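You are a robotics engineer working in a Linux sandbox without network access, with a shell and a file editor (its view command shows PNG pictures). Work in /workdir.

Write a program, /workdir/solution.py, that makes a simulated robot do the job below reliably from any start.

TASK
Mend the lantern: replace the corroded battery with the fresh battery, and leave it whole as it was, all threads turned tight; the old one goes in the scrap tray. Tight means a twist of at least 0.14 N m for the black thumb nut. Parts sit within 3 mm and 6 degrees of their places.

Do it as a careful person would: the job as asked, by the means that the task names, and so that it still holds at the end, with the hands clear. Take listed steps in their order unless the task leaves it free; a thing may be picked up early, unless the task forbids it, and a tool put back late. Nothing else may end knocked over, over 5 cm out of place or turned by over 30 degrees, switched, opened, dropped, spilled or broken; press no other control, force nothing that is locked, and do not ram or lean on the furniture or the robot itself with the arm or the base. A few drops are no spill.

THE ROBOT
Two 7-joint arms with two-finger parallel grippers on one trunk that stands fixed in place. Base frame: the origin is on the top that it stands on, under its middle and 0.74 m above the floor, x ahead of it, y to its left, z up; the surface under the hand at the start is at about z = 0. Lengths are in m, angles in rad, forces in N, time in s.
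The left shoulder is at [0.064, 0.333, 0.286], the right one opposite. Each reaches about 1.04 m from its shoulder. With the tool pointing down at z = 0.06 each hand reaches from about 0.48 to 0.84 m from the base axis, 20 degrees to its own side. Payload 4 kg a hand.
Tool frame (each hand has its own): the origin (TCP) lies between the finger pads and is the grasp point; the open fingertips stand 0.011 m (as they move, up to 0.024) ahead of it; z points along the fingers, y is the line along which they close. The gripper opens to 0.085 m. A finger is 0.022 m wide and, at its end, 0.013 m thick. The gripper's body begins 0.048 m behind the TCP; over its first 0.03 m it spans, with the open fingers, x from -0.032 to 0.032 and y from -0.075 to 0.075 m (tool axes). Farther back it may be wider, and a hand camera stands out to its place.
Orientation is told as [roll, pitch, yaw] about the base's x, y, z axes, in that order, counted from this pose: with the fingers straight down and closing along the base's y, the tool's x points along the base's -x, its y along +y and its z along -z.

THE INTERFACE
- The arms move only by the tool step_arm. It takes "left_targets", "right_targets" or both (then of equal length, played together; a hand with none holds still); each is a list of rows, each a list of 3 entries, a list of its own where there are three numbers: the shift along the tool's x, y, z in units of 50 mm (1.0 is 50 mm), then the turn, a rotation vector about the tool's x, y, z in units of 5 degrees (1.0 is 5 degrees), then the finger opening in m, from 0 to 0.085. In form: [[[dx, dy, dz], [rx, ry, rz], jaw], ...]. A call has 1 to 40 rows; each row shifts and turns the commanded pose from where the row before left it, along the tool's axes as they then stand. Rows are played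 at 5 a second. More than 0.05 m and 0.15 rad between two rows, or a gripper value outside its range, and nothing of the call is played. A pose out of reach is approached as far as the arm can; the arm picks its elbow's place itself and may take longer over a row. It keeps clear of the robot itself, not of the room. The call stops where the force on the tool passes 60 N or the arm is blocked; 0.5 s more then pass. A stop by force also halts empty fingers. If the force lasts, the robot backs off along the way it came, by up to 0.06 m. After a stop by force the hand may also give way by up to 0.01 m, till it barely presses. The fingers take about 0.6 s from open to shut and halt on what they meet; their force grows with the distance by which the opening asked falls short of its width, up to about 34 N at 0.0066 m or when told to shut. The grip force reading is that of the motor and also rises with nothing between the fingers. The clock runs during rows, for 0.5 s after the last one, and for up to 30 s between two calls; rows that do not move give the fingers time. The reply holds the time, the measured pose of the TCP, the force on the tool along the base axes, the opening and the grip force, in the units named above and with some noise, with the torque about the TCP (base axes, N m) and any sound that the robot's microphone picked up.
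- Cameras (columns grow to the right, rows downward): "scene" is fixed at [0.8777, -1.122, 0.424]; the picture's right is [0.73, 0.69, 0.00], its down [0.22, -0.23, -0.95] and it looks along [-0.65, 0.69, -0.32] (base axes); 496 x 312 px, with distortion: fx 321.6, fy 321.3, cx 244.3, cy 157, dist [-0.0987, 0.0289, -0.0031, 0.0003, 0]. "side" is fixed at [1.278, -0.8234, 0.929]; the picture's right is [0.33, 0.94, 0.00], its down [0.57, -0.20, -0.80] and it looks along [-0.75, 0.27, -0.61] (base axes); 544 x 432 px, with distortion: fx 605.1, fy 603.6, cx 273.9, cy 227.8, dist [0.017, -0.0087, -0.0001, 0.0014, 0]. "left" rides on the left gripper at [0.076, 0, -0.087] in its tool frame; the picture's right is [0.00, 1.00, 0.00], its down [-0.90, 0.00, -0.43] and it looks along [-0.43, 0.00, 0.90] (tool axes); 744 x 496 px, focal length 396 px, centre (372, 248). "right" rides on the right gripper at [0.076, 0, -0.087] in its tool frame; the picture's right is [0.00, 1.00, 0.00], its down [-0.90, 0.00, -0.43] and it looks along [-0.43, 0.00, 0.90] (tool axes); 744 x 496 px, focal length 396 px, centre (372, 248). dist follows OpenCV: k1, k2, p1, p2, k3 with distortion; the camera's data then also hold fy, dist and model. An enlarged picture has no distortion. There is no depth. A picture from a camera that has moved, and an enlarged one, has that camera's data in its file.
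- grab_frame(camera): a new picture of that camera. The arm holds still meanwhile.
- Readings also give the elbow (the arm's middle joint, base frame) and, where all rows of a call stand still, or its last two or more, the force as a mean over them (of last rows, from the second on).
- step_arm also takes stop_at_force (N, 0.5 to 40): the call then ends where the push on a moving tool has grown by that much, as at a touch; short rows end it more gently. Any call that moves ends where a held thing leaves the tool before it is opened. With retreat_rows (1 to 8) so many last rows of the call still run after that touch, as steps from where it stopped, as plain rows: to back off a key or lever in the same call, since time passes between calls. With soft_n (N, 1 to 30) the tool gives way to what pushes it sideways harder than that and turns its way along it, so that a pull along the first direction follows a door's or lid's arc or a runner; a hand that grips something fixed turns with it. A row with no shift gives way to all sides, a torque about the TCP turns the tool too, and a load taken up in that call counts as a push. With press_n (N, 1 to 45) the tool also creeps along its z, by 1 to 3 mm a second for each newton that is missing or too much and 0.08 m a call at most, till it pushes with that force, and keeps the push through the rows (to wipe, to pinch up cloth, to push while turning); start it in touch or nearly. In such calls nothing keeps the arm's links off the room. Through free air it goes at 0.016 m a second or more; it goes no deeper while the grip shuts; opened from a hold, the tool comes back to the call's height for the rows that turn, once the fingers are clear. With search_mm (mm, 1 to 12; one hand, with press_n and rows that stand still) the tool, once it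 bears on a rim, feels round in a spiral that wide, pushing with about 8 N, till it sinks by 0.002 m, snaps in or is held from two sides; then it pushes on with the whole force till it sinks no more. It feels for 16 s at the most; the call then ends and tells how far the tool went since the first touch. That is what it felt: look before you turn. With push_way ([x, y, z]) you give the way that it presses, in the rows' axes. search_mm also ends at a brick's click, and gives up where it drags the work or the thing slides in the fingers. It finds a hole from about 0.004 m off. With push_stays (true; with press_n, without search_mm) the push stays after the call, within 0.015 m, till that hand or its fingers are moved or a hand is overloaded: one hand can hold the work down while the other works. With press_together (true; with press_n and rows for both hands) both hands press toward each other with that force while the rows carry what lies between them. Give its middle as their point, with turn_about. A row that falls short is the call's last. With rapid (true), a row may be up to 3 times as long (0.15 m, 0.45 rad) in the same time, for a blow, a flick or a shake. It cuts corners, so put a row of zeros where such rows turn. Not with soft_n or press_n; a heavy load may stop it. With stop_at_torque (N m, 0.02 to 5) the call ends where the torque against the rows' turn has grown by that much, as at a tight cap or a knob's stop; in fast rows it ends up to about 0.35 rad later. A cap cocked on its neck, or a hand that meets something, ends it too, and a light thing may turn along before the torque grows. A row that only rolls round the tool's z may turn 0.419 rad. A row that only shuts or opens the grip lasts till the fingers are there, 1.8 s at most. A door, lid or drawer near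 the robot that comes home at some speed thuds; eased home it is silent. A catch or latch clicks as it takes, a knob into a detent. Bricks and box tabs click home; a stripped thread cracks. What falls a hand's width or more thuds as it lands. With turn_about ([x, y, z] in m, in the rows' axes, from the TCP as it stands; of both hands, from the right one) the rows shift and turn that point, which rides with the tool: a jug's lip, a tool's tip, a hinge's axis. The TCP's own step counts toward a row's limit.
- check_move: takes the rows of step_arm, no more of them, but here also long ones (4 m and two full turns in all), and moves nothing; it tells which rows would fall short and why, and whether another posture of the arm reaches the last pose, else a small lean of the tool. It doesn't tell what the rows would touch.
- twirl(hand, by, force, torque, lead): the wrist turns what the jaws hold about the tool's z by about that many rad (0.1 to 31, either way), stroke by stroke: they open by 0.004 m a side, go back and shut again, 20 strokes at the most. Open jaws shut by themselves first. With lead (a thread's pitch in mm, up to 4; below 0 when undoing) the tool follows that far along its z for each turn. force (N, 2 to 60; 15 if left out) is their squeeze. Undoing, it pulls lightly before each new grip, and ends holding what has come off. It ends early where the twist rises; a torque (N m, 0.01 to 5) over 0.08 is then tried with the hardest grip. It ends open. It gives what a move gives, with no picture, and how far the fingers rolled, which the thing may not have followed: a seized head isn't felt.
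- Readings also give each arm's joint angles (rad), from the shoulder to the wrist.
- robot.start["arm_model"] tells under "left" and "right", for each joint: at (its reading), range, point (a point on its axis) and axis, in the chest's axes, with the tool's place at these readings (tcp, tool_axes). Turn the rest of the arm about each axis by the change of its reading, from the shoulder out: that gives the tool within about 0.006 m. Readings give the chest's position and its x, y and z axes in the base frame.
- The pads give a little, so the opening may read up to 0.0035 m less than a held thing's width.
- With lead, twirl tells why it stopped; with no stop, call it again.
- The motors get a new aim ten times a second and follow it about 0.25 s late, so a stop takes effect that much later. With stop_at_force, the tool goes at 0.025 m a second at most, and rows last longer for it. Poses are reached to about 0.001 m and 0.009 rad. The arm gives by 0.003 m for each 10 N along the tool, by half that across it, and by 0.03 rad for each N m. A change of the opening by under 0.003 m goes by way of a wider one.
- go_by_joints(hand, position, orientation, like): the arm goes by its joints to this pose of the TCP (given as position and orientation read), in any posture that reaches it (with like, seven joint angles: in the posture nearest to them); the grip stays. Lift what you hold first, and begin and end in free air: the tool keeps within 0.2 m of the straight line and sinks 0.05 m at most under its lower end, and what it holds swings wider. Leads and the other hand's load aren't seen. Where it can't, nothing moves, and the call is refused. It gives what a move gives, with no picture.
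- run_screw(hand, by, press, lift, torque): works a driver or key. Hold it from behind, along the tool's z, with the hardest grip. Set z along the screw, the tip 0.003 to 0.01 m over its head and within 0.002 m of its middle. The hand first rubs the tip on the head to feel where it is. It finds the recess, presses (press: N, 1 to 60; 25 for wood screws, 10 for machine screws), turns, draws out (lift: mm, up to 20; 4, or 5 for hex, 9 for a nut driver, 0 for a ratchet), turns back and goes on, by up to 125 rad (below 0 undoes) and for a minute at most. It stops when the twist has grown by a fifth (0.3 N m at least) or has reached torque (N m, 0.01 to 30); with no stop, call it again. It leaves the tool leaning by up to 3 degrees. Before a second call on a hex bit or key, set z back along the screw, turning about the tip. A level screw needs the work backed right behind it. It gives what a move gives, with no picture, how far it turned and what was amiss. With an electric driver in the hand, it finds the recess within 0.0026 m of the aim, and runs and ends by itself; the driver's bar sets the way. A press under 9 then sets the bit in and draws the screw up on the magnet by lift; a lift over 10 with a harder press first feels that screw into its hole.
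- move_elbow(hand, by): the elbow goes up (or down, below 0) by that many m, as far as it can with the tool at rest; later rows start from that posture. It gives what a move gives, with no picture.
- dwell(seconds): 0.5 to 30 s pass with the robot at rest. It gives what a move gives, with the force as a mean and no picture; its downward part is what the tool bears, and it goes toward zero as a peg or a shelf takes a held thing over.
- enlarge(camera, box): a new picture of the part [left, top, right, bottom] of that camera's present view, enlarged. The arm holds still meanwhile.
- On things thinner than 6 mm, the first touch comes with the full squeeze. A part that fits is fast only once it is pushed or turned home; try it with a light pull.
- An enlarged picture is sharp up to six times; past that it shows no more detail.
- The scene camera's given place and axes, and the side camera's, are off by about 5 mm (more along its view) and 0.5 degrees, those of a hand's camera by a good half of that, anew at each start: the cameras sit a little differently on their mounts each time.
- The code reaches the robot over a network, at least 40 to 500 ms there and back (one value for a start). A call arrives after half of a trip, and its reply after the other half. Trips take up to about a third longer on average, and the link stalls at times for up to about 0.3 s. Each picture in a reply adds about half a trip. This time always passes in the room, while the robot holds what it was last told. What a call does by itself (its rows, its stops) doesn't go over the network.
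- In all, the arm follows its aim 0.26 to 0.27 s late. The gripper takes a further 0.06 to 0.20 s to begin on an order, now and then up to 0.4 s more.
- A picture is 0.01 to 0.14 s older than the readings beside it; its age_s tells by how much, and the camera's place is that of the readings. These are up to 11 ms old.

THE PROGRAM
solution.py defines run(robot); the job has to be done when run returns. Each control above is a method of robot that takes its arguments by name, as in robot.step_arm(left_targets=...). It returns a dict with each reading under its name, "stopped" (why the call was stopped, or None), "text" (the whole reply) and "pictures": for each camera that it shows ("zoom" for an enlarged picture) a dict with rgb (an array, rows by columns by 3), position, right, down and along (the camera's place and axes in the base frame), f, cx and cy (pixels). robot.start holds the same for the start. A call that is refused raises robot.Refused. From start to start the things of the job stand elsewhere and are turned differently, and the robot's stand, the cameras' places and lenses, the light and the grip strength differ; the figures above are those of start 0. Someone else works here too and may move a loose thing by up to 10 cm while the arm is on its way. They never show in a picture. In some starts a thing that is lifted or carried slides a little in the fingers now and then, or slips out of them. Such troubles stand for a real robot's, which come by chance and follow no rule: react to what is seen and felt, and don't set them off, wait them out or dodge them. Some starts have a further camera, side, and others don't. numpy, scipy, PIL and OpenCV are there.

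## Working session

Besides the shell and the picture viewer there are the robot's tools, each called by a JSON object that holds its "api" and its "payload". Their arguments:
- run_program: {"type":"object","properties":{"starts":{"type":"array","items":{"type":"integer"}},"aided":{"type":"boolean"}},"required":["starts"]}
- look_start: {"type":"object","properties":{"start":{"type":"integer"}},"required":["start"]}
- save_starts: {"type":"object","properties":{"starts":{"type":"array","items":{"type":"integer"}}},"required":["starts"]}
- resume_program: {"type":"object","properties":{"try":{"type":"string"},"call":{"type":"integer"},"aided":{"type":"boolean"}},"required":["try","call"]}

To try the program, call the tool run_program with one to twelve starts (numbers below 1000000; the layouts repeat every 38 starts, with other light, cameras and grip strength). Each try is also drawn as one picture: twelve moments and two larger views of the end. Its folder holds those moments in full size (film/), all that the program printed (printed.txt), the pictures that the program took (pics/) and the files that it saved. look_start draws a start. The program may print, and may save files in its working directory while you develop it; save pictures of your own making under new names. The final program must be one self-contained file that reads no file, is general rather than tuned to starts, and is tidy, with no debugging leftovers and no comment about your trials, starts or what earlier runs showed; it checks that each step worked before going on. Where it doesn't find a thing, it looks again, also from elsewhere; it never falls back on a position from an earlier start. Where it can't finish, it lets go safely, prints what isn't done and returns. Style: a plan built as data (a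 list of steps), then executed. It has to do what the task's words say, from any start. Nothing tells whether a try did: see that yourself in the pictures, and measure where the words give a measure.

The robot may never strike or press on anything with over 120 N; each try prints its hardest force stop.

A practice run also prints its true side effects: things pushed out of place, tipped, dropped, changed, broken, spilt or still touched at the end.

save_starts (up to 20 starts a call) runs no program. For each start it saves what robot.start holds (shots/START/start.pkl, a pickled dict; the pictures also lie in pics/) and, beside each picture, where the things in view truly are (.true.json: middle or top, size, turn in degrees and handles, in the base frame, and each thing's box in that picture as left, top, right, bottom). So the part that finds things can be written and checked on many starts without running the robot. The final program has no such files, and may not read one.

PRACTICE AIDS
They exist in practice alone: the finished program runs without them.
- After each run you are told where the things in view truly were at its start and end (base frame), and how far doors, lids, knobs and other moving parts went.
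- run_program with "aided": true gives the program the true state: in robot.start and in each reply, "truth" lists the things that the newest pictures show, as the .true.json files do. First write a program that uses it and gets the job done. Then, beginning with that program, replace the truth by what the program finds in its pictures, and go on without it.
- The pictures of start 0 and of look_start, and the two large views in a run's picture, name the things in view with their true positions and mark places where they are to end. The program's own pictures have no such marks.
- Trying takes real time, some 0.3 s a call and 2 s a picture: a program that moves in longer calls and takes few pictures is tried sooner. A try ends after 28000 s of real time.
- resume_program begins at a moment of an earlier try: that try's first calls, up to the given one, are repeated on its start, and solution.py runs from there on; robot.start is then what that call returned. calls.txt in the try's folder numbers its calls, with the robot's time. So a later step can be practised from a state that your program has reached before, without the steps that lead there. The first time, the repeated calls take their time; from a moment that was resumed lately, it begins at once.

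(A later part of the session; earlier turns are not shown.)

```bash
cd /workdir; cat src/a_geometry.py src/b_things.py
```

```text
"""Mend the lantern: swap its corroded battery for the fresh one and close it up tight again."""
import copy
import heapq
import itertools
import math
from functools import lru_cache

import cv2
import numpy as np
from scipy.sparse.csgraph import dijkstra
from scipy.spatial import KDTree
from scipy.spatial.transform import Rotation

PI = np.pi
UP = np.array([0.0, 0.0, 1.0])


# ---------------------------------------------------------------- frames and solids

def twist(six):
    """The frame for a shift and a rotation vector."""
    pose = np.eye(4)
    pose[:3, :3] = cv2.Rodrigues(np.array(six[3:], float))[0]
    pose[:3, 3] = six[:3]
    return pose


def untwist(pose):
    return np.r_[pose[:3, 3], Rotation.from_matrix(pose[:3, :3]).as_rotvec()]


def frame(xyz=(0, 0, 0), yaw=0.0, pitch=0.0, roll=0.0):
    return twist([*xyz, 0, 0, yaw]) @ twist([0, 0, 0, 0, pitch, 0]) @ twist([0, 0, 0, roll, 0, 0])


def inverse(pose):
    back = np.eye(4)
    back[:3, :3] = pose[:3, :3].T
    back[:3, 3] = -pose[:3, 3] @ pose[:3, :3]
    return back


def carry(pose, points):
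    return np.asarray(points, float) @ pose[:3, :3].T + pose[:3, 3]


def shifted(pose, by):
    moved = pose.copy()
    moved[:3, 3] += by
    return moved


def at_height(pose, z):
    return shifted(pose, UP * (z - pose[2, 3]))


def heading(pose):
    return np.arctan2(pose[1, 0], pose[0, 0])


def wrap(angle):
    return (angle + PI) % (2 * PI) - PI


def apart(one, other):
    """Distance and angle between two frames."""
    gap = untwist(inverse(one) @ other)
    return np.linalg.norm(gap[:3]), np.linalg.norm(gap[3:])


def within(one, other, distance, angle):
    return np.less(apart(one, other), (distance, angle)).all()


def between(one, other, share):
    """The frame that lies this share of the way from one frame to the other."""
    return one @ twist(share * untwist(inverse(one) @ other))


def ramp(value, low, high):
    return np.clip((value - low) / (high - low), 0, 1)


class Block:
    """A box whose upright edges may be rounded, up to a cylinder.

    Its outline is looked for in pictures if it has a colour, drawn in by `taper` at the foot.
    A solid block stops hands, an opaque one hides things.
    """

    def __init__(self, pose, size, corner=0.0, colour=None, taper=0.0, solid=True, opaque=None):
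        self.pose, self.half, self.corner = pose, np.array(size, float) / 2, corner
        self.colour, self.taper, self.solid = colour, taper, solid
        self.opaque, self.round = solid if opaque is None else opaque, corner >= self.half[:2].max()
        self.bounds = pose[:3, 3] + np.outer((-1, 1), np.abs(pose[:3, :3]) @ self.half)

    def placed(self, pose):
        return Block(pose @ self.pose, 2 * self.half, self.corner, self.colour, self.taper, self.solid, self.opaque)

    def local(self, points):
        return (points - self.pose[:3, 3]) @ self.pose[:3, :3]

    def ring(self, count):
        """Points spread evenly round the block at half its height, and the outward directions there (own axes)."""
        steps = np.linspace(0, PI / 2, 9)
        corners = [(self.half[:2] - self.corner) * signs + self.corner * np.array([np.cos(a), np.sin(a)])
                   for quarter, signs in enumerate([(1, 1), (-1, 1), (-1, -1), (1, -1)])
                   for a in steps + quarter * PI / 2]
        corners = np.array(corners + corners[:1])
        sides = np.diff(corners, axis=0)
        lengths = np.linalg.norm(sides, axis=1)
        ends = np.cumsum(lengths)
        along = (np.arange(count) + 0.5) / count * ends[-1]
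        side = np.searchsorted(ends, along)
        way = sides[side] / lengths[side, None]
        points = corners[side + 1] - way * (ends[side] - along)[:, None]
        return np.c_[points, np.zeros(count)], np.c_[way[:, 1], -way[:, 0], np.zeros(count)]

    def grid(self, spacing):
        """Points all through the block."""
        lines = [np.linspace(-h, h, int(2 * h / spacing) + 2) for h in self.half]
        points = np.stack(np.meshgrid(*lines), -1).reshape(-1, 3)
        if self.round:
            points[:, :2] /= np.maximum(np.hypot(*points.T[:2]) / self.corner, 1)[:, None]
        return carry(self.pose, points)

    def distance(self, points):
        out = np.abs(self.local(points)) - self.half
        x, y = out[..., 0] + self.corner, out[..., 1] + self.corner
        side = np.hypot(np.maximum(x, 0), np.maximum(y, 0)) + np.minimum(np.maximum(x, y), 0) - self.corner
        z = out[..., 2]
        return np.hypot(np.maximum(side, 0), np.maximum(z, 0)) + np.minimum(np.maximum(side, z), 0)

    def entry(self, eye, points, grow=0.0):
        """How far along each way from the eye to a point this block is entered: 0 to 1, or infinity."""
        start = self.local(eye)
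        way = self.local(points) - start
        way = np.where(np.abs(way) < 1e-9, 1e-9, way)
        half = np.maximum(self.half + grow, 1e-5)
        one, other = (-half - start) / way, (half - start) / way
        first, last = np.minimum(one, other).max(-1), np.maximum(one, other).min(-1)
        if self.round:
            a = (way[..., :2] ** 2).sum(-1)
            b = (way[..., :2] * start[..., :2]).sum(-1)
            square = b * b - a * ((start[..., :2] ** 2).sum(-1) - half[0] ** 2)
            root = np.sqrt(np.maximum(square, 0))
            first = np.maximum(first, (-b - root) / a)
            last = np.where(square > 0, np.minimum(last, (root - b) / a), -1.0)
        return np.where((first < last) & (last > 0) & (first < 1), np.maximum(first, 0), np.inf)


def box(length, width, low, high, x=0.0, y=0.0, **kind):
    return Block(frame((x, y, (low + high) / 2)), (length, width, high - low), **kind)


def disc(diameter, low, high, x=0.0, y=0.0, **kind):
    return box(diameter, diameter, low, high, x, y, corner=diameter / 2, **kind)


def rod(start, end, radius):
    start, end = np.asarray(start, float), np.asarray(end, float)
    way = end - start
    pose = frame((start + end) / 2, np.arctan2(way[1], way[0]), np.arctan2(np.hypot(*way[:2]), way[2]))
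    return Block(pose, (2 * radius, 2 * radius, np.linalg.norm(way)), corner=radius)


def open_box(length, width, height, wall, floor, corner, **look):
    """A box that is open at the top: its outline, floor and four walls."""
    return ([box(length, width, 0, height, corner=corner, solid=False, **look),
             box(length - corner, width - corner, 0, floor)]
            + [box(wall, width - corner, 0, height, x=side * (length - wall) / 2) for side in (-1, 1)]
            + [box(length - corner, wall, 0, height, y=side * (width - wall) / 2) for side in (-1, 1)])


def near(blocks, points, reach):
    """The numbers of the blocks that may come this near to the box round the points."""
    bounds = np.reshape([block.bounds for block in blocks], (-1, 2, 3))
    return np.flatnonzero(((bounds[:, 0] < points.max(0) + reach) & (bounds[:, 1] > points.min(0) - reach)).all(1))


def hidden(blocks, eye, points, grow=0.0):
    covered = np.zeros(len(points), bool)
    for index in near(blocks, np.vstack([points, eye]), grow):
        if blocks[index].opaque:
            covered |= blocks[index].entry(eye, points, grow) < 1
    return covered


def gaps(blocks, balls):
    """The gap between each block and the nearest of these balls (x, y, z, radius); wide gaps count as 0.07 m."""
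    found = np.full(len(blocks), 0.07)
    for group in (balls[balls[:, 3] > 0], balls[balls[:, 3] == 0]):
        for index in near(blocks, group[:, :3], 0.07 + group[:, 3].max()) if len(group) else ():
            if blocks[index].solid:
                found[index] = (blocks[index].distance(group[:, :3]) - group[:, 3]).min(initial=found[index])
    return found


def clearance(blocks, balls):
    return gaps(blocks, balls).min(initial=0.07)


def room_at(blocks, points):
    """How far each point is from the nearest solid block."""
    return np.min([block.distance(points) for block in blocks if block.solid], 0)


def as_balls(blocks):
    points = np.vstack([block.grid(0.02) for block in blocks if block.solid])
    return np.c_[points, np.zeros(len(points))]


def moved_balls(pose, balls):
    return np.c_[carry(pose, balls[:, :3]), balls[:, 3]]


# ---------------------------------------------------------------- the things of the job

STUD = 0.064
LANTERN = (open_box(0.1542, 0.0994, 0.068, 0.0035, 0.005, 0.01, colour="red", taper=0.004)
           + [disc(0.008, 0, 0.159, x=side * STUD) for side in (-1, 1)])
HOOD = ([box(0.156, 0.1, 0.009, 0.015, colour="red"), disc(0.066, 0, 0.009),
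         box(0.057, 0.013, 0.035, 0.044, corner=0.002, colour="dark")]
        + [box(0.008, 0.013, 0.015, 0.035, x=side * 0.0245) for side in (-1, 1)])
DECK = [box(0.156, 0.1, 0.0005, 0.004, colour="light"), disc(0.068, 0.004, 0.01), disc(0.024, 0.004, 0.066)]
GLOBE = [disc(0.0525, 0, 0.07, colour="shade", taper=-0.003, solid=False), disc(0.058, 0, 0.07, opaque=False),
         disc(0.0525, 0.07, 0.07, colour="shade", solid=False), disc(0.0585, 0.07, 0.07, colour="glint", solid=False)]
NUT = [disc(0.0215, 0.006, 0.018, colour="dark"), disc(0.014, 0, 0.006),
       disc(0.0052, 0.018, 0.018, colour="shade", solid=False)]
BAR = [box(0.086, 0.016, 0, 0.014, colour="yellow", taper=0.0005)]
POLES = [box(0.0141, 0.0141, 0.048, 0.048, x=0.0411, y=y, colour=colour, solid=False)
         for y, colour in ((-0.0131, "red"), (0.0131, "blue"))]
FRESH = [box(0.1025, 0.0465, 0, 0.0467, corner=0.002, colour="dark")] + POLES
CORRODED = [box(0.1025, 0.0465, 0, 0.0467, corner=0.002, colour="any")] + POLES
TRAY_FLOOR = 0.004
TRAY = open_box(0.169, 0.129, 0.032, 0.003, TRAY_FLOOR, 0.01, colour="blue", taper=0.002)
EASEL = frame((0, 0, 0.044), roll=PI / 3)
LEAFLET = [box(0.107, 0.069, 0, 0, colour="red", solid=False).placed(EASEL),
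           box(0.42, 0.3, -0.005, 0, x=-0.137, y=0.103, colour="paper", solid=False, opaque=True).placed(EASEL),
           box(0.435, 0.3, -0.005, 0, x=-0.137, y=0.103, opaque=False).placed(EASEL),
           box(0.42, 0.13, 0, 0.004, x=-0.137, y=0.106), box(0.34, 0.06, 0, 0.13, x=-0.137, y=0.11)]
TABLE = [box(1.4, 0.74, -0.001, 0, colour="light", solid=False)]
WALL = box(4, 0.2, -0.74, 1.5, y=0.47, opaque=False)
```

```bash
cd /workdir; cat src/c_vision.py
```

```text
# ---------------------------------------------------------------- finding things in pictures

FLAT = np.array([0.03, 0.03, 1e-5, 1e-5, 1e-5, 0.5])
ASKEW = np.array([0.02, 0.02, 0.02, 0.2, 0.2, 0.5])
IN_HAND = np.array([0.001, 0.0003, 0.003, 0.005, 0.05, 0.05])
ROUND_IN_HAND = np.array([0.0005, 0.0003, 0.003, 1e-4, 1e-4, 1e-4])
MOUNT_PLAY = np.array([0.003, 0.003, 0.004, 0.006, 0.006, 0.006])


def tone(rgb, colour):
    """A value that is higher on a thing of that colour than beside it, by about 1 at a clear edge."""
    r, g, b = np.moveaxis(np.log(rgb + np.float32(10)), -1, 0)
    if colour == "red":
        return ramp(r - g, 0.4, 0.8)
    if colour == "blue":
        return ramp(b - r, 0.25, 0.6)
    if colour == "green":
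        return ramp(g - r, 0.2, 0.5)
    if colour == "yellow":
        return ramp(g - b, 0.45, 0.9) * ramp(r - g, 0.75, 0.55) * ramp(r - g, -0.1, 0.05)
    if colour == "paper":
        return 4 * g + 8 * np.clip(r - b, -0.3, 0.3)
    if colour == "dark":
        return 2 * np.maximum(4.9 - np.maximum(np.maximum(r, g), b), 0) * ramp(np.abs(r - b), 0.7, 0.25)
    return np.minimum(np.minimum(r, g), b) * {"light": 5, "any": 4, "glint": 12, "shade": -12}[colour]


def contrast(inside, outside, colour):
    step = np.nan_to_num(inside - outside)
    return np.clip(np.abs(step) if colour == "any" else step, -0.5, 1)


class View:
    """One picture, with the hand that took it blanked out. The camera sits off its given pose by `mount`."""

    def __init__(self, picture, arms=(), given=None, mount=None, fingers=()):
        self.rgb, self.arms, self.given = picture["rgb"], list(arms), given
        self.trued, self.mount = mount is not None, np.eye(4) if mount is None else mount
        if given is None:
            self.given = np.eye(4)
            self.given[:3] = np.column_stack([picture[key] for key in ("right", "down", "along", "position")])
        self.focal = picture["f"], picture.get("fy", picture["f"])
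        self.centre = picture["cx"], picture["cy"]
        self.distortion = picture.get("dist")
        blank = np.zeros(self.rgb.shape[:2], np.uint8)
        for block in fingers:
            pixels = self.project(block.grid(0.01))
            pixels = pixels[pixels[:, 0] > -1e4].astype(np.int32)
            if len(pixels) > 2:
                cv2.fillConvexPoly(blank, cv2.convexHull(pixels), 1)
        self.blank = cv2.dilate(blank, np.ones((13, 13), np.uint8)) > 0

    @property
    def pose(self):
        return self.given @ self.mount

    @property
    def eye(self):
        return self.pose[:3, 3]

    def project(self, points):
        local = carry(inverse(self.pose), points)
        depth = np.maximum(local[..., 2], 1e-3)
        x, y, valid = local[..., 0] / depth, local[..., 1] / depth, depth > 0.02
        if self.distortion is not None:
            k1, k2, p1, p2, k3 = self.distortion
            r2 = x * x + y * y
            k = 1 + r2 * (k1 + r2 * (k2 + r2 * k3))
            x, y = x * k + 2 * p1 * x * y + p2 * (r2 + 2 * x * x), y * k + p1 * (r2 + 2 * y * y) + 2 * p2 * x * y
            valid &= r2 < 1.6
        pixels = np.stack([x * self.focal[0] + self.centre[0] - 0.5, y * self.focal[1] + self.centre[1] - 0.5], -1)
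        return np.where(valid[..., None], pixels, -1e4)

    def read(self, image, pixels):
        """The image's values at these pixels; not a number outside it or on the hand."""
        column, row = np.moveaxis(np.rint(pixels).astype(np.int32), -1, 0)
        inside = (column >= 0) & (column < image.shape[1]) & (row >= 0) & (row < image.shape[0])
        column, row = column * inside, row * inside
        return np.where(inside & ~self.blank[row, column], image[row, column], np.nan)

    def shows(self, points, blocks=()):
        """Which of these points are in the picture with nothing in front of them."""
        towards = self.eye - points
        lifted = points + 0.003 * towards / np.linalg.norm(towards, axis=1)[:, None]
        return ((self.read(self.blank, self.project(points)) == 0)
                & ~hidden(list(blocks) + self.arms, self.eye, lifted, 0.0005))


def outline(block, eye, count):
    """The block's outline as seen from an eye (or from many): points and outward directions in the block's axes."""
    points, outward = block.ring(count)
    top, foot = points + block.half[2] * UP, points - block.half[2] * UP - block.taper * outward
    facing = ((eye[..., None, :] - top) * (2 * block.half[2] * outward - block.taper * UP)).sum(-1) > 0
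    return np.where(facing[..., None], foot, top), outward


def edges(view, block, cover, reach):
    """Where the picture has edges near the block's outline.

    Gives points of the outline, how far off the edge is (pixels; not a number if there is none) and how many pixels
    it comes nearer for each metre that the point moves.
    """
    size = block.half[:2].sum() * view.focal[0] / np.linalg.norm(view.eye - block.pose[:3, 3])
    points, outward = outline(block, block.local(view.eye), int(np.clip(size / 2, 12, 72)))
    points, outward = carry(block.pose, points), outward @ block.pose[:3, :3].T
    shown = view.shows(points, [other for other in cover if block.distance(other.pose[:3, 3]) > 0])
    points, outward = points[shown], outward[shown]
    if not len(points):
        return points, np.zeros(0), points
    pixels = view.project(points)
    slope = np.stack([view.project(points + 1e-5 * axis) - pixels for axis in np.eye(3)], -1) / 1e-5
    along = np.einsum("nij,nj->ni", slope, np.cross(outward, block.pose[:3, 2]))
    normal = np.c_[-along[:, 1], along[:, 0]] / np.linalg.norm(along, axis=1)[:, None]
    normal *= np.sign(np.einsum("ni,nij,nj->n", normal, slope, outward))[:, None]
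    steps = np.arange(-reach - 3, reach + 4)
    line = (pixels[:, None] + steps[:, None] * normal[:, None]).astype(np.float32)
    beside = (along / np.linalg.norm(along, axis=1)[:, None])[:, None].astype(np.float32)
    rgb = np.mean([cv2.remap(view.rgb, line + side * beside, None, cv2.INTER_LINEAR, borderMode=cv2.BORDER_REPLICATE)
                   for side in (-1, 0, 1)], 0)
    value = tone(rgb, block.colour) + view.read(view.blank, line)
    inside, outside = value[:, 1:-5] + value[:, 2:-4], value[:, 4:-2] + value[:, 5:-1]
    strength = contrast(inside / 2, outside / 2, block.colour)
    sharpness = np.linalg.norm(rgb[:, 2:-4] - rgb[:, 4:-2], axis=2)
    merit = (strength + 0.2 * sharpness / (sharpness.max(1)[:, None] + 1)) * (1 - 0.4 * np.abs(steps[3:-3]) / reach)
    best, each = merit.argmax(1), np.arange(len(points))
    window = rgb[each[:, None], best[:, None] + np.arange(7)]
    inner, outer = window[:, :2].mean(1), window[:, 5:].mean(1)
    share = np.einsum("nkc,nc->nk", window[:, 1:6] - outer[:, None], inner - outer)
    share = np.clip(share / (((inner - outer) ** 2).sum(1)[:, None] + 1), 0, 1)
    off = np.where(strength[each, best] > 0.3, steps[best + 3] - 2.5 + share.sum(1), np.nan)
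    return points, off, np.einsum("ni,nij->nj", normal, slope)


def leverage(pose, points, pull):
    """How the pixel offsets answer to a small shift and turn of a frame that carries the points."""
    local = pull @ pose[:3, :3]
    return np.c_[local, np.cross(carry(inverse(pose), points), local)]


class Match:
    """A model fitted to the edges in some views, starting from a guess that is off by about `play`.

    If the camera that took the views has not been trued up, its mount is fitted as well.
    """

    def __init__(self, blocks, guess, views, cover, play=FLAT, reaches=(14, 8, 4, 3)):
        views, loose = [copy.copy(view) for view in views], not views[0].trued
        self.pose, self.mount = guess, views[0].mount
        stiffness = 1 / np.r_[play[:5], 1e-5 if all(block.round for block in blocks) else play[5], MOUNT_PLAY] ** 2
        for reach in reaches:
            placed = [block.placed(self.pose) for block in blocks]
            rows, offs = [np.zeros((0, 12))], [np.zeros(0)]
            for view, block in itertools.product(views, placed):
                if block.colour:
                    points, off, pull = edges(view, block, placed + cover, reach)
                    rows.append(np.c_[leverage(self.pose, points, pull), -leverage(view.pose, points, pull) * loose])
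                    offs.append(off)
            rows, offs = np.vstack(rows), np.concatenate(offs)
            self.shown = len(offs)
            rows, offs = rows[np.isfinite(offs)], offs[np.isfinite(offs)]
            drift = np.r_[untwist(inverse(guess) @ self.pose), untwist(self.mount) * loose]
            change = np.zeros(12)
            for width in np.array([1, 0.5, 0.3, 0.2]) * reach:
                weights = 1 / (1 + ((offs - rows @ change) / width) ** 2) ** 2
                firmness = rows.T * weights @ rows + np.diag(stiffness)
                change = np.linalg.solve(firmness, rows.T @ (weights * offs) - stiffness * drift)
            self.pose, self.mount = self.pose @ twist(change[:6]), self.mount @ twist(change[6:])
            for view in views:
                view.mount = view.mount @ twist(change[6:])
        self.hits = int((np.abs(offs - rows @ change) < 1.5).sum())
        self.share = self.hits / max(self.shown, 1)
        self.worth = self.hits * self.share
        self.doubt = np.sqrt(np.diag(np.linalg.inv(firmness[:6, :6])))

    @property
    def good(self):
        return self.share > 0.5 and self.hits >= 10 and self.doubt[:2].max() < 0.002

    @property
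    def clear(self):
        """Good enough to be believed where the thing was not expected."""
        return self.good and self.share > 0.62 and self.worth > 14

    @property
    def absent(self):
        """The views show the place, but not the thing."""
        return self.shown >= 20 and self.share < 0.35


def main_block(blocks):
    """The block by which a model is looked for: the largest, then highest, of those with a plain outline."""
    return max((block for block in blocks if block.colour not in (None, "paper", "glint")),
               key=lambda block: np.round([block.half[0] * block.half[1], block.bounds[1, 2]], 5).tolist())


def candidates(blocks, views, places, grain, count=5):
    """The poses, upright at some of these places, in which the model's main outline matches the views best."""
    block = main_block(blocks)
    span = 2 * PI if block.pose[2, 2] < 0.9 else PI
    turns = 1 if block.round else int(span * np.hypot(*block.half[:2]) / grain) + 1
    images = [cv2.blur(tone(view.rgb, block.colour), (3, 3)) for view in views]

    def score(yaw, spots, points):
        turned, total = block.placed(frame(yaw=yaw)), np.zeros(len(spots))
        for view, image in zip(views, images):
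            edge, outward = outline(turned, turned.local(view.eye - spots), points)
            inside, outside = (view.read(image, view.project(carry(turned.pose, edge + side * grain * outward)
                                                             + spots[:, None])) for side in (-0.8, 0.8))
            total += contrast(inside, outside, block.colour).mean(1)
        return total

    found = []
    for yaw in np.arange(turns) * span / turns:
        spots = places[np.argsort(-score(yaw, places, 10))[:max(60, len(places) // 30)]]
        found += zip(-score(yaw, spots, 48), spots.tolist(), [yaw] * len(spots))
    poses = []
    for _, spot, yaw in sorted(found)[:1500]:
        if len(poses) < count and all(np.linalg.norm(pose[:3, 3] - spot) > 2.5 * grain
                                      or abs(np.sin(heading(pose) - yaw)) > 0.4 for pose in poses):
            poses.append(frame(spot, yaw))
    return poses


def lattice(middle, reach, spacing):
    line = np.arange(-reach, reach + 1e-6, spacing)
    return np.array([(x, y, 0) for x in line for y in line]) + middle
```

```bash
cd /workdir; cat src/d_body.py src/e_scene.py
```

```text
# ---------------------------------------------------------------- the robot's own body

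DOWN = np.diag([-1.0, 1.0, -1.0, 1.0])
LENS = frame((0.076, 0, -0.087), pitch=-0.4447) @ frame(yaw=PI / 2)
WRIST = 0.31
SPANS = 0.252, 0.705
OPEN, SLIM = 0.085, 0.044
GIVE = 0.0003
POST = [disc(0.09, 0, 0.09), box(0.19, 0.07, 0.07, 0.125, x=-0.018), rod((0, 0, 0.1), (-0.175, 0, 0.8), 0.022),
        box(0.14, 0.15, 0.75, 0.88, x=-0.14)]


def finger_tip(jaw):
    """How far the finger tips stand ahead of the tool's origin."""
    return np.sqrt(0.0575 ** 2 - (jaw / 2 - 0.0055) ** 2) - 0.033


def fingers(jaw):
    tip = finger_tip(jaw)
    return [part for side in (-1, 1) for part in (
        box(0.022, 0.013, tip - 0.04, tip, y=side * (jaw / 2 + 0.0065)),
        box(0.027, 0.022, tip - 0.05, tip - 0.026, y=side * (jaw / 2 + 0.011)),
        box(0.038, 0.036, tip - 0.07, tip - 0.042, y=side * (jaw / 2 + 0.018)),
        box(0.038, 0.075, -0.095, -0.05, y=side * 0.0375))]


@lru_cache(None)
def hand_balls(jaw):
    body = [box(0.064, 0.064, -0.17, -0.075), box(0.025, 0.03, -0.12, -0.08, x=-0.043),
            box(0.06, 0.026, -0.12, -0.083, x=0.068), box(0.045, 0.096, -0.165, -0.135, x=0.058)]
    return as_balls(fingers(jaw) + body)


class Chain:
    """The joints of one arm, from robot.start["arm_model"]."""

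    def __init__(self, model, chest):
        self.rest, self.range = np.array(model["at"]), np.array(model["range"])
        self.points = carry(chest, model["point"])
        self.axes = np.array(model["axis"]) @ chest[:3, :3].T
        self.axes /= np.linalg.norm(self.axes, axis=1)[:, None]
        self.screws = np.zeros((7, 4, 4))
        self.screws[:, :3, :3] = np.cross(np.eye(3), self.axes[:, None])
        self.screws[:, :3, 3] = np.cross(self.points, self.axes)
        self.tool = frame(carry(chest, model["tcp"]))
        self.tool[:3, :3] = chest[:3, :3] @ np.array(model["tool_axes"]).T
        self.shoulder = np.r_[self.points[0, :2], self.points[1, 2]]
        self.sense = np.sign(self.axes[0, 2])

    def forward(self, joints):
        """The tool's pose, and a point and the direction of each joint's axis."""
        angles = (joints - self.rest)[:, None, None]
        turns = np.eye(4) + np.sin(angles) * self.screws + (1 - np.cos(angles)) * (self.screws @ self.screws)
        poses = np.array(list(itertools.accumulate(turns, np.matmul)))
        points, axes = (np.einsum("nij,nj->ni", poses[:, :3, :3], each) for each in (self.points, self.axes))
        return poses[-1] @ self.tool, points + poses[:, :3, 3], axes

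    def span(self, pose):
        """The distance from shoulder to wrist."""
        return np.linalg.norm(pose[:3, 3] - WRIST * pose[:3, 2] - self.shoulder)

    def bearing(self, point):
        return np.arctan2(point[..., 1] - self.shoulder[1], point[..., 0] - self.shoulder[0])

    def radius(self, point):
        return np.linalg.norm((point - self.shoulder)[..., :2], axis=-1)

    def upright(self, point, roll=0.0):
        """The tool pointing down at a point, rolled by so much from the middle of its wrist's range."""
        return frame(point, self.bearing(point) + PI + roll) @ DOWN

    def around(self, bearing, radius, height):
        x, y, _ = self.shoulder
        return np.stack([x + radius * np.cos(bearing), y + radius * np.sin(bearing), height], -1)

    def solve(self, pose):
        """Joint angles, with the elbow straight up, that put the tool there; None if there are none."""
        if not SPANS[0] < self.span(pose) < SPANS[1]:
            return None
        bearing = self.bearing(pose[:3, 3] - WRIST * pose[:3, 2])
        roll = wrap(heading(pose) - bearing)
        joints = np.array([self.sense * bearing, 0.2, 0, 1.7, 0, 1.24, self.sense * roll])
        for _ in range(25):
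            tool, points, axes = self.forward(joints)
            error = np.r_[pose[:3, 3] - tool[:3, 3], cv2.Rodrigues(pose[:3, :3] @ tool[:3, :3].T)[0].ravel()]
            if np.abs(error).max() < 5e-4:
                joints = wrap(joints)
                usable = ((joints > self.range[:, 0]) & (joints < self.range[:, 1])).all() and abs(joints[6]) < 2.97
                return joints if usable else None
            slope = np.vstack([np.cross(axes, tool[:3, 3] - points).T, axes.T]) * [1, 1, 0, 1, 1, 1, 1]
            change = slope.T @ np.linalg.solve(slope @ slope.T + 1e-5 * np.eye(6), error)
            joints = joints + change * min(1, 0.5 / np.abs(change).max())
        return None

    def links(self, joints):
        """The tool's pose, and the moving links as a line through shoulder, elbow, wrist and hand."""
        tool, points, _ = self.forward(joints)
        return tool, np.array([self.shoulder, points[3], points[5], carry(tool, (0, 0, -0.17))])

    def column(self):
        return [disc(0.094, 0, 0.2, *self.shoulder[:2]), disc(0.125, 0.2, 0.34, *self.shoulder[:2])]


class Trouble(Exception):
    """Something did not go as planned. The step may be tried again."""


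class Arm:
    """Moves one arm and keeps its readings."""

    base = None

    def __init__(self, robot, side):
        self.robot, self.side = robot, side
        chest = frame(robot.start["chest position"])
        chest[:3, :3] = np.transpose(robot.start["chest axes"])
        self.chain = Chain(robot.start["arm_model"][side], chest)
        self.note(robot.start)
        self.jaw = min(self.width, OPEN)
        self.mount, self.view, self.home, self.sector = None, None, self.joints, (-PI, PI)

    def note(self, reply):
        roll, pitch, yaw = reply[f"{self.side}_orientation"]
        self.pose = frame(reply[f"{self.side}_position"], yaw, pitch, roll) @ DOWN
        self.joints = np.array(reply[f"{self.side}_joint angles"])
        self.width, self.squeeze = reply[f"{self.side}_grip_width"], reply[f"{self.side}_finger_force"]
        self.force = np.array(reply.get(f"{self.side}_mean force", reply[f"{self.side}_contact_force"]))
        self.stopped = reply.get("stopped")
        return bool(self.stopped)

    @property
    def rolled(self):
        """How far the hand is rolled from the middle of its wrist's range."""
        return self.joints[6] * self.chain.sense

    @property
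    def downward(self):
        """Straight down, in the tool's axes."""
        return (-self.pose[2, :3]).tolist()

    def holds(self, width):
        return abs(self.width - width) < 0.003 and self.squeeze > 4

    def solids(self, joints):
        """Upper arm, forearm, wrist and hand."""
        tool, line = self.chain.links(joints)
        return ([rod(start, end, 0.055) for start, end in zip(line, line[1:])]
                + [rod(line[-1], carry(tool, (0, 0, 0.02)), 0.09)])

    def balls(self, joints, hand):
        """The arm as balls, from the middle of the upper arm on; the hand's balls are given in the tool's frame."""
        tool, line = self.chain.links(joints)
        stations = np.column_stack([np.interp(np.arange(0.5, 3, 0.15), range(4), axis) for axis in line.T])
        return np.vstack([np.c_[stations, np.full(len(stations), 0.05)], moved_balls(tool, hand)])

    def row(self, shift=(0, 0, 0), turn=(0, 0, 0)):
        return [(np.array(shift) / 0.05).tolist(), (np.degrees(turn) / 5).tolist(), float(self.jaw)]

    def still(self, count=1):
        return [self.row()] * count

    def rise(self, height):
        return [self.row(shift=height * self.pose[2, :3])]

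    def relax(self):
        """The row that takes the push or pull off the tool."""
        return self.rise(GIVE * self.force[2])

    def roll(self, angle, step=0.13):
        """Rows that turn the hand, anticlockwise as seen from above, no faster than the wrist alone can follow."""
        count = min(int(abs(angle) / step) + 1, 36)
        return [self.row(turn=(0, 0, -angle / count))] * count

    def play(self, rows, **options):
        """Plays rows; tells whether the call was stopped early."""
        return self.note(self.robot.step_arm(**{f"{self.side}_targets": rows}, **options))

    def grip(self, jaw):
        self.jaw = jaw
        self.play(self.still(2))

    def line(self, goal, step=0.02, **options):
        distance, angle = apart(self.pose, goal)
        count = int(min(max(distance / step, angle / 0.07), 38)) + 1
        poses = [between(self.pose, goal, k / count) for k in range(count + 1)]
        rows = [self.row(*np.split(untwist(inverse(one) @ other), 2)) for one, other in zip(poses, poses[1:])]
        return self.play(rows + self.still(), **options)

    def go(self, goal, **options):
        """Goes straight to a pose, and expects to meet nothing."""
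        if self.line(goal, **options) or apart(self.pose, goal)[0] > 0.01:
            raise Trouble(self.stopped or "the hand fell short of its goal")

    def settle(self, goal, aim=0.0005):
        """Goes to a pose, and again till the hand is this near to it sideways: each move lands a little off."""
        for _ in range(10):
            x, y, z = self.pose[:3, 3] - goal[:3, 3]
            if np.hypot(x, y) < aim and abs(z) < aim + 0.001 and apart(self.pose, goal)[1] < 0.009:
                return
            self.line(goal, 0.005, stop_at_force=6)

    def press(self, depth, force=3):
        """Creeps straight down, without the scatter of a move, till it sinks no more or has gone this far."""
        lowest, before = self.pose[2, 3] - depth, np.inf
        while lowest < self.pose[2, 3] < before - 0.002:
            before = self.pose[2, 3]
            self.play(self.still(10), press_n=force, push_way=self.downward)

    def feel_round(self):
        """Presses down and feels in a spiral for a way in."""
        self.play(self.still(2), press_n=5, search_mm=4, push_way=self.downward)

    def touch(self, depth, force=3):
        """Goes slowly down by this much at most; tells whether something was met."""
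        return self.line(shifted(self.pose, -depth * UP), 0.002, stop_at_force=force)

    def swing(self, goal):
        """Goes to these joint angles, in legs so short that the hand keeps near the straight line."""
        for joints in np.linspace(self.joints, goal, int(abs(goal[0] - self.joints[0]) / 1.3) + 2)[1:]:
            pose = self.chain.forward(joints)[0]
            orientation = Rotation.from_matrix((pose @ DOWN)[:3, :3]).as_euler("xyz")
            if self.note(self.robot.go_by_joints(hand=self.side, position=pose[:3, 3].tolist(),
                                                 orientation=orientation.tolist(), like=joints.tolist())):
                raise Trouble(self.stopped)


# ---------------------------------------------------------------- what is where

BOTH_WAYS = (0, PI)
ALL_ROUND = np.arange(8) * PI / 4
PAST_THE_STUDS = np.array([0, 1, -1, 4, 3, 5]) * PI / 4
LEANS = (-0.3, 0.35, -0.55, 0.6, -0.75, 0.75)


def grasps(height, yaws, offset=0.0, leans=(0.0,)):
    """Tool poses in a thing's frame with the finger pads at this height; offset and lean are away from the camera."""
    return [frame((0, 0, max(height, 0.0025 + 0.012 * np.cos(lean) + 0.011 * abs(np.sin(lean)))), yaw)
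            @ frame((offset, 0, 0)) @ DOWN @ frame(pitch=-lean) @ frame((0, 0, -0.012))
            for lean in leans for yaw in yaws]


class Thing:
    """A rigid thing, with its frame under its middle. It rests on its base: the table (None), a thing or an arm.

    In the batteries, x points to the contacts. A part has a seat in the lantern, and must be aligned with that
    from `mouth` above it. `grips` suit the lantern; `spare_grips` are for the open table. `crown` is the height of a
    flat top by which it can be slid. `grain` is the spacing of the places that a search tries, and `turns` are the
    ways round that can be told apart.
    """

    def __init__(self, name, blocks, grain, width=None, opening=None, weight=0.0, seat=None, mouth=0.0,
                 grips=(), spare_grips=(), crown=None):
        self.name, self.blocks, self.grain, self.weight = name, blocks, grain, weight
        self.width, self.opening, self.grips, self.spare_grips = width, opening, list(grips), list(spare_grips)
        self.seat, self.mouth = seat, mouth
        self.presses = grasps(crown + 0.012, ALL_ROUND, leans=(0,) + LEANS[:4]) if crown else []
        self.round = blocks in (NUT, GLOBE)
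        self.turns = BOTH_WAYS if blocks in (FRESH, LEAFLET) else (0,)
        self.radius = as_balls(blocks)[:, 1].max()
        self.base = self.place = self.gripped = None

    @property
    def pose(self):
        return self.place if self.base is None else self.base.pose @ self.place

    @property
    def bearers(self):
        """This thing, what it rests on, what that rests on, and so on."""
        chain = [self]
        while chain[-1].base is not None:
            chain.append(chain[-1].base)
        return chain

    @property
    def known(self):
        return self.bearers[-1].pose is not None

    @property
    def held(self):
        return isinstance(self.base, Arm)

    @property
    def seated(self):
        in_lantern = isinstance(self.base, Thing) and self.base.blocks is LANTERN
        return in_lantern and within(self.place, self.seat, 0.005, 0.12)

    def level(self, base):
        """The height at which it stands on a base."""
        return 0 if base is None else self.seat[2, 3] if base.blocks is LANTERN else TRAY_FLOOR

    def rest(self, base, pose):
        self.base, self.place = base, pose if base is None else inverse(base.pose) @ pose

    def stand(self, base, pose):
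        """Notes that it stands upright on a base, straight under or over that pose."""
        self.rest(base, frame((*pose[:2, 3], self.level(base)), heading(base.pose if base and self.round else pose)))


def job_things():
    battery = dict(width=0.047, opening=0.056, weight=4.5, seat=frame((-0.001, 0, 0.005)), mouth=0.048, crown=0.047,
                   grips=grasps(0.042, BOTH_WAYS, leans=(0.1,)), spare_grips=grasps(0.031, BOTH_WAYS, leans=LEANS))
    nut = dict(width=0.0215, opening=0.034, mouth=0.012,
               grips=grasps(0.015, ALL_ROUND), spare_grips=grasps(0.015, ALL_ROUND, leans=LEANS[:4]))
    return [
        Thing("tray", TRAY, 0.012),
        Thing("leaflet", LEAFLET, 0.011),
        Thing("lantern", LANTERN, 0.012, width=0.0135, opening=0.04, weight=10,
              grips=grasps(0.171, BOTH_WAYS), spare_grips=grasps(0.174, BOTH_WAYS, leans=LEANS[:4])),
        Thing("fresh battery", FRESH, 0.009, **battery),
        Thing("corroded battery", CORRODED, 0.007, **battery),
        Thing("bar", BAR, 0.005, width=0.016, opening=0.026, seat=frame((-0.0315, 0, 0.052), PI / 2), mouth=0.021,
              grips=grasps(0.0145, BOTH_WAYS, 0.028), spare_grips=grasps(0.0145, BOTH_WAYS, 0.015, LEANS), crown=0.014),
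        Thing("deck", DECK, 0.01, width=0.024, opening=0.044, weight=1, seat=frame((0, 0, 0.068)), mouth=0.096,
              grips=grasps(0.05, BOTH_WAYS), spare_grips=grasps(0.05, ALL_ROUND, leans=(0,) + LEANS[:4])),
        Thing("globe", GLOBE, 0.004, width=0.058, opening=0.078, seat=frame((0, 0, 0.072)), mouth=0.012,
              grips=grasps(0.051, PAST_THE_STUDS), spare_grips=grasps(0.051, ALL_ROUND, leans=(0,) + LEANS[:4])),
        Thing("hood", HOOD, 0.012, width=0.0135, opening=0.04, weight=1, seat=frame((0, 0, 0.137)), mouth=0.018,
              grips=grasps(0.034, BOTH_WAYS), spare_grips=grasps(0.036, BOTH_WAYS, leans=LEANS), crown=0.044),
        Thing("first nut", NUT, 0.004, seat=frame((STUD, 0, 0.152)), **nut),
        Thing("second nut", NUT, 0.004, seat=frame((-STUD, 0, 0.152)), **nut)]


class Scene:
    """The things on the table, and the eyes to keep track of them."""

    def __init__(self, robot):
        self.robot = robot
        self.arms = [Arm(robot, side) for side in ("left", "right")]
        self.things = {thing.name: thing for thing in job_things()}
        self.lantern, self.tray, self.fresh = (self.things[name] for name in ("lantern", "tray", "fresh battery"))
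        for thing in self.things.values():
            if thing.seat is not None and thing is not self.fresh:
                thing.base, thing.place = self.lantern, thing.seat
        self.stand = POST + [block for arm in self.arms for block in arm.chain.column()]
        self.table = None

    def other(self, arm):
        return self.arms[arm is self.arms[0]]

    def riders(self, base):
        return [thing for thing in self.things.values() if thing.base is base]

    def model(self, thing):
        """The blocks of a thing and of all that rides on it, in its frame."""
        return thing.blocks + [block.placed(rider.place) for rider in self.riders(thing) for block in rider.blocks]

    def load(self, arm):
        """The blocks of what a hand holds, in the tool's frame."""
        return [block.placed(thing.place) for thing in self.riders(arm) for block in self.model(thing)]

    def solids(self, *but):
        """The blocks of all known things, but these and what they bear."""
        return [block.placed(thing.pose) for thing in self.things.values()
                if thing.known and not any(bearer in but for bearer in thing.bearers) for block in thing.blocks]

    def inset(self, points):
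        """How far inside the table's edge these points lie."""
        return (TABLE[0].half[:2] - np.abs(carry(inverse(self.table), points)[..., :2])).min(-1)

    def on_table(self, points, margin):
        return self.inset(points) > margin

    def robot_blocks(self, seeing=None):
        """The robot itself as it stands, without the hand that is looking."""
        return self.stand + [block for arm in self.arms for block in arm.solids(arm.joints)[:3 if arm is seeing else 4]]

    def view(self, arm):
        """A new picture by a hand's camera, placed by the tool's pose: that is known better than the camera's."""
        picture = self.robot.grab_frame(camera=arm.side)["pictures"][arm.side]
        arm.view = View(picture, self.robot_blocks(arm), arm.pose @ LENS, arm.mount,
                        [block.placed(arm.pose) for block in fingers(arm.width)])
        return arm.view

    def find_table(self, views):
        """Fits the table top, with its y axis toward the green wall."""
        feet = np.array([arm.chain.shoulder * (1, 1, 0) for arm in self.arms])

        def best(guesses, reaches):
            matches = [Match(TABLE, guess, views, self.solids(), reaches=reaches) for guess in guesses
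                       if TABLE[0].placed(guess).distance(feet).max() < 0.001]
            if not matches:
                raise Trouble("the table's edges are not to be seen")
            return max(matches, key=lambda match: match.worth).pose

        pose = best(candidates(TABLE, views, lattice(np.zeros(3), 0.6, 0.03), 0.035, 12), (20, 10, 6))
        pose = best([pose @ frame((slide, 0, 0)) for slide in np.arange(-0.6, 0.61, 0.03)], (16, 6))
        beyond = np.array([(x, y, 0) for x in np.linspace(-1, 1, 40) for y in (0.4, 0.45, 0.5)])
        self.table = max((pose, pose @ frame(yaw=PI)), key=lambda turned: sum(
            np.nansum(view.read(tone(view.rgb, "green"), view.project(carry(turned, beyond)))) for view in views))

    def best_fit(self, thing, views, spots, count, play=FLAT):
        """The best clear match for a thing near one of these spots, or None. It is taken to have turned least."""
        model, cover = self.model(thing), self.solids(thing)
        former = heading(thing.pose) if thing.known else 0.0
        matches = []
        for places in spots:
            places = places[self.on_table(places, -0.02)]
            if len(places):
                shown = np.any([view.shows(places + main_block(model).bounds[1, 2] * UP, cover) for view in views], 0)
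                places = places[shown & (room_at(cover + self.stand, places + 0.002 * UP) > -0.001)]
            for guess in candidates(model, views, places, thing.grain, count) if len(places) else ():
                yaw = former + (0 if thing.round else wrap(2 * (heading(guess) - former)) / 2)
                reach = np.clip(1.3 * thing.grain * views[0].focal[0] / apart(views[0].pose, guess)[0], 14, 40)
                reaches = np.geomspace(reach, 3, int(reach / 14) + 3).round().astype(int)
                matches += [Match(model, frame(guess[:3, 3], yaw + turn), views, cover, play, reaches)
                            for turn in thing.turns]
        twins = [each for each in self.things.values() if each.blocks is thing.blocks and each is not thing]
        matches = [match for match in matches if match.clear
                   and all(apart(match.pose, twin.pose)[0] > 0.01 for twin in twins)
                   and clearance(cover + self.stand, moved_balls(match.pose, as_balls(model))) > -0.006]
        return max(matches, key=lambda match: match.worth + np.cos(heading(match.pose) - former), default=None)

    def search(self, thing, views, middle, reach):
        """The best match for a thing that stands upright on the table somewhere round that point, or None."""
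        return self.best_fit(thing, views, [lattice(middle * (1, 1, 0), reach, thing.grain)], 6)

    def trace(self, thing, views):
        """Finds a thing that has fallen from where it is thought to be; it may lie askew, or on another thing."""
        x, y, z = thing.pose[:3, 3]
        spots = [lattice((x, y, height), 0.04 if height else 0.13, thing.grain)
                 for height in np.arange(0, min(z and z + thing.mouth, 0.17) + 0.02, 0.012)]
        match = self.best_fit(thing, views, spots, 3, ASKEW)
        if match is None:
            return False
        foot = at_height(match.pose, 0.01)[:3, 3]
        under = [base for base in (self.lantern, self.tray)
                 if base is not thing and base.blocks[0].placed(base.pose).distance(foot) < 0]
        base = under[0] if under else None
        if abs(match.pose[2, 3] - thing.level(base)) < 0.0035 and match.pose[2, 2] > np.cos(0.08):
            thing.stand(base, match.pose)
        else:
            thing.rest(base, match.pose)
        return True

    def sight(self, thing, views, sure=0.8):
        """Brings a thing's pose up to date if these views show it; gives the match."""
        if thing.base is not None:
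            match = self.sight(thing.base, views, 0.6)
            if not match.good:
                return match
        match, *others = (Match(self.model(thing), thing.pose @ frame(yaw=turn), views, self.solids(thing))
                          for turn in thing.turns)
        if thing.base is None and not (match.good and match.share > sure):
            others.append(self.search(thing, views, thing.pose[:3, 3], 0.15))
        for other in others:
            if other and other.good and (not match.good or other.worth > 1.15 * match.worth):
                match = other
        if match.good:
            thing.rest(thing.base, match.pose)
        return match

    def confirm(self, thing, view):
        """Makes sure that a thing stands where it was seen last, as far as this view tells."""
        match = Match(self.model(thing), thing.pose, [view], self.solids(thing))
        if match.absent or match.good and apart(match.pose, thing.pose)[0] > 0.006 + 2 * match.doubt[:2].max():
            raise Trouble(f"the {thing.name} has moved")

    def sight_held(self, thing):
        """Brings a thing's pose in the hand up to date: it may have slid down in the fingers."""
        arm = thing.base
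        view, model, best = self.view(arm), self.model(thing), None
        for slide in (0, 0.006, 0.012, 0.018):
            match = Match(model, shifted(arm.pose @ thing.gripped, -slide * UP), [view], [],
                          ROUND_IN_HAND if thing.round else IN_HAND, reaches=(14, 8, 4, 3))
            if best is None or match.worth > 1.15 * best.worth:
                best = match
            if best.share > 0.85:
                break
        if best.good:
            thing.rest(arm, best.pose)
        return best
```

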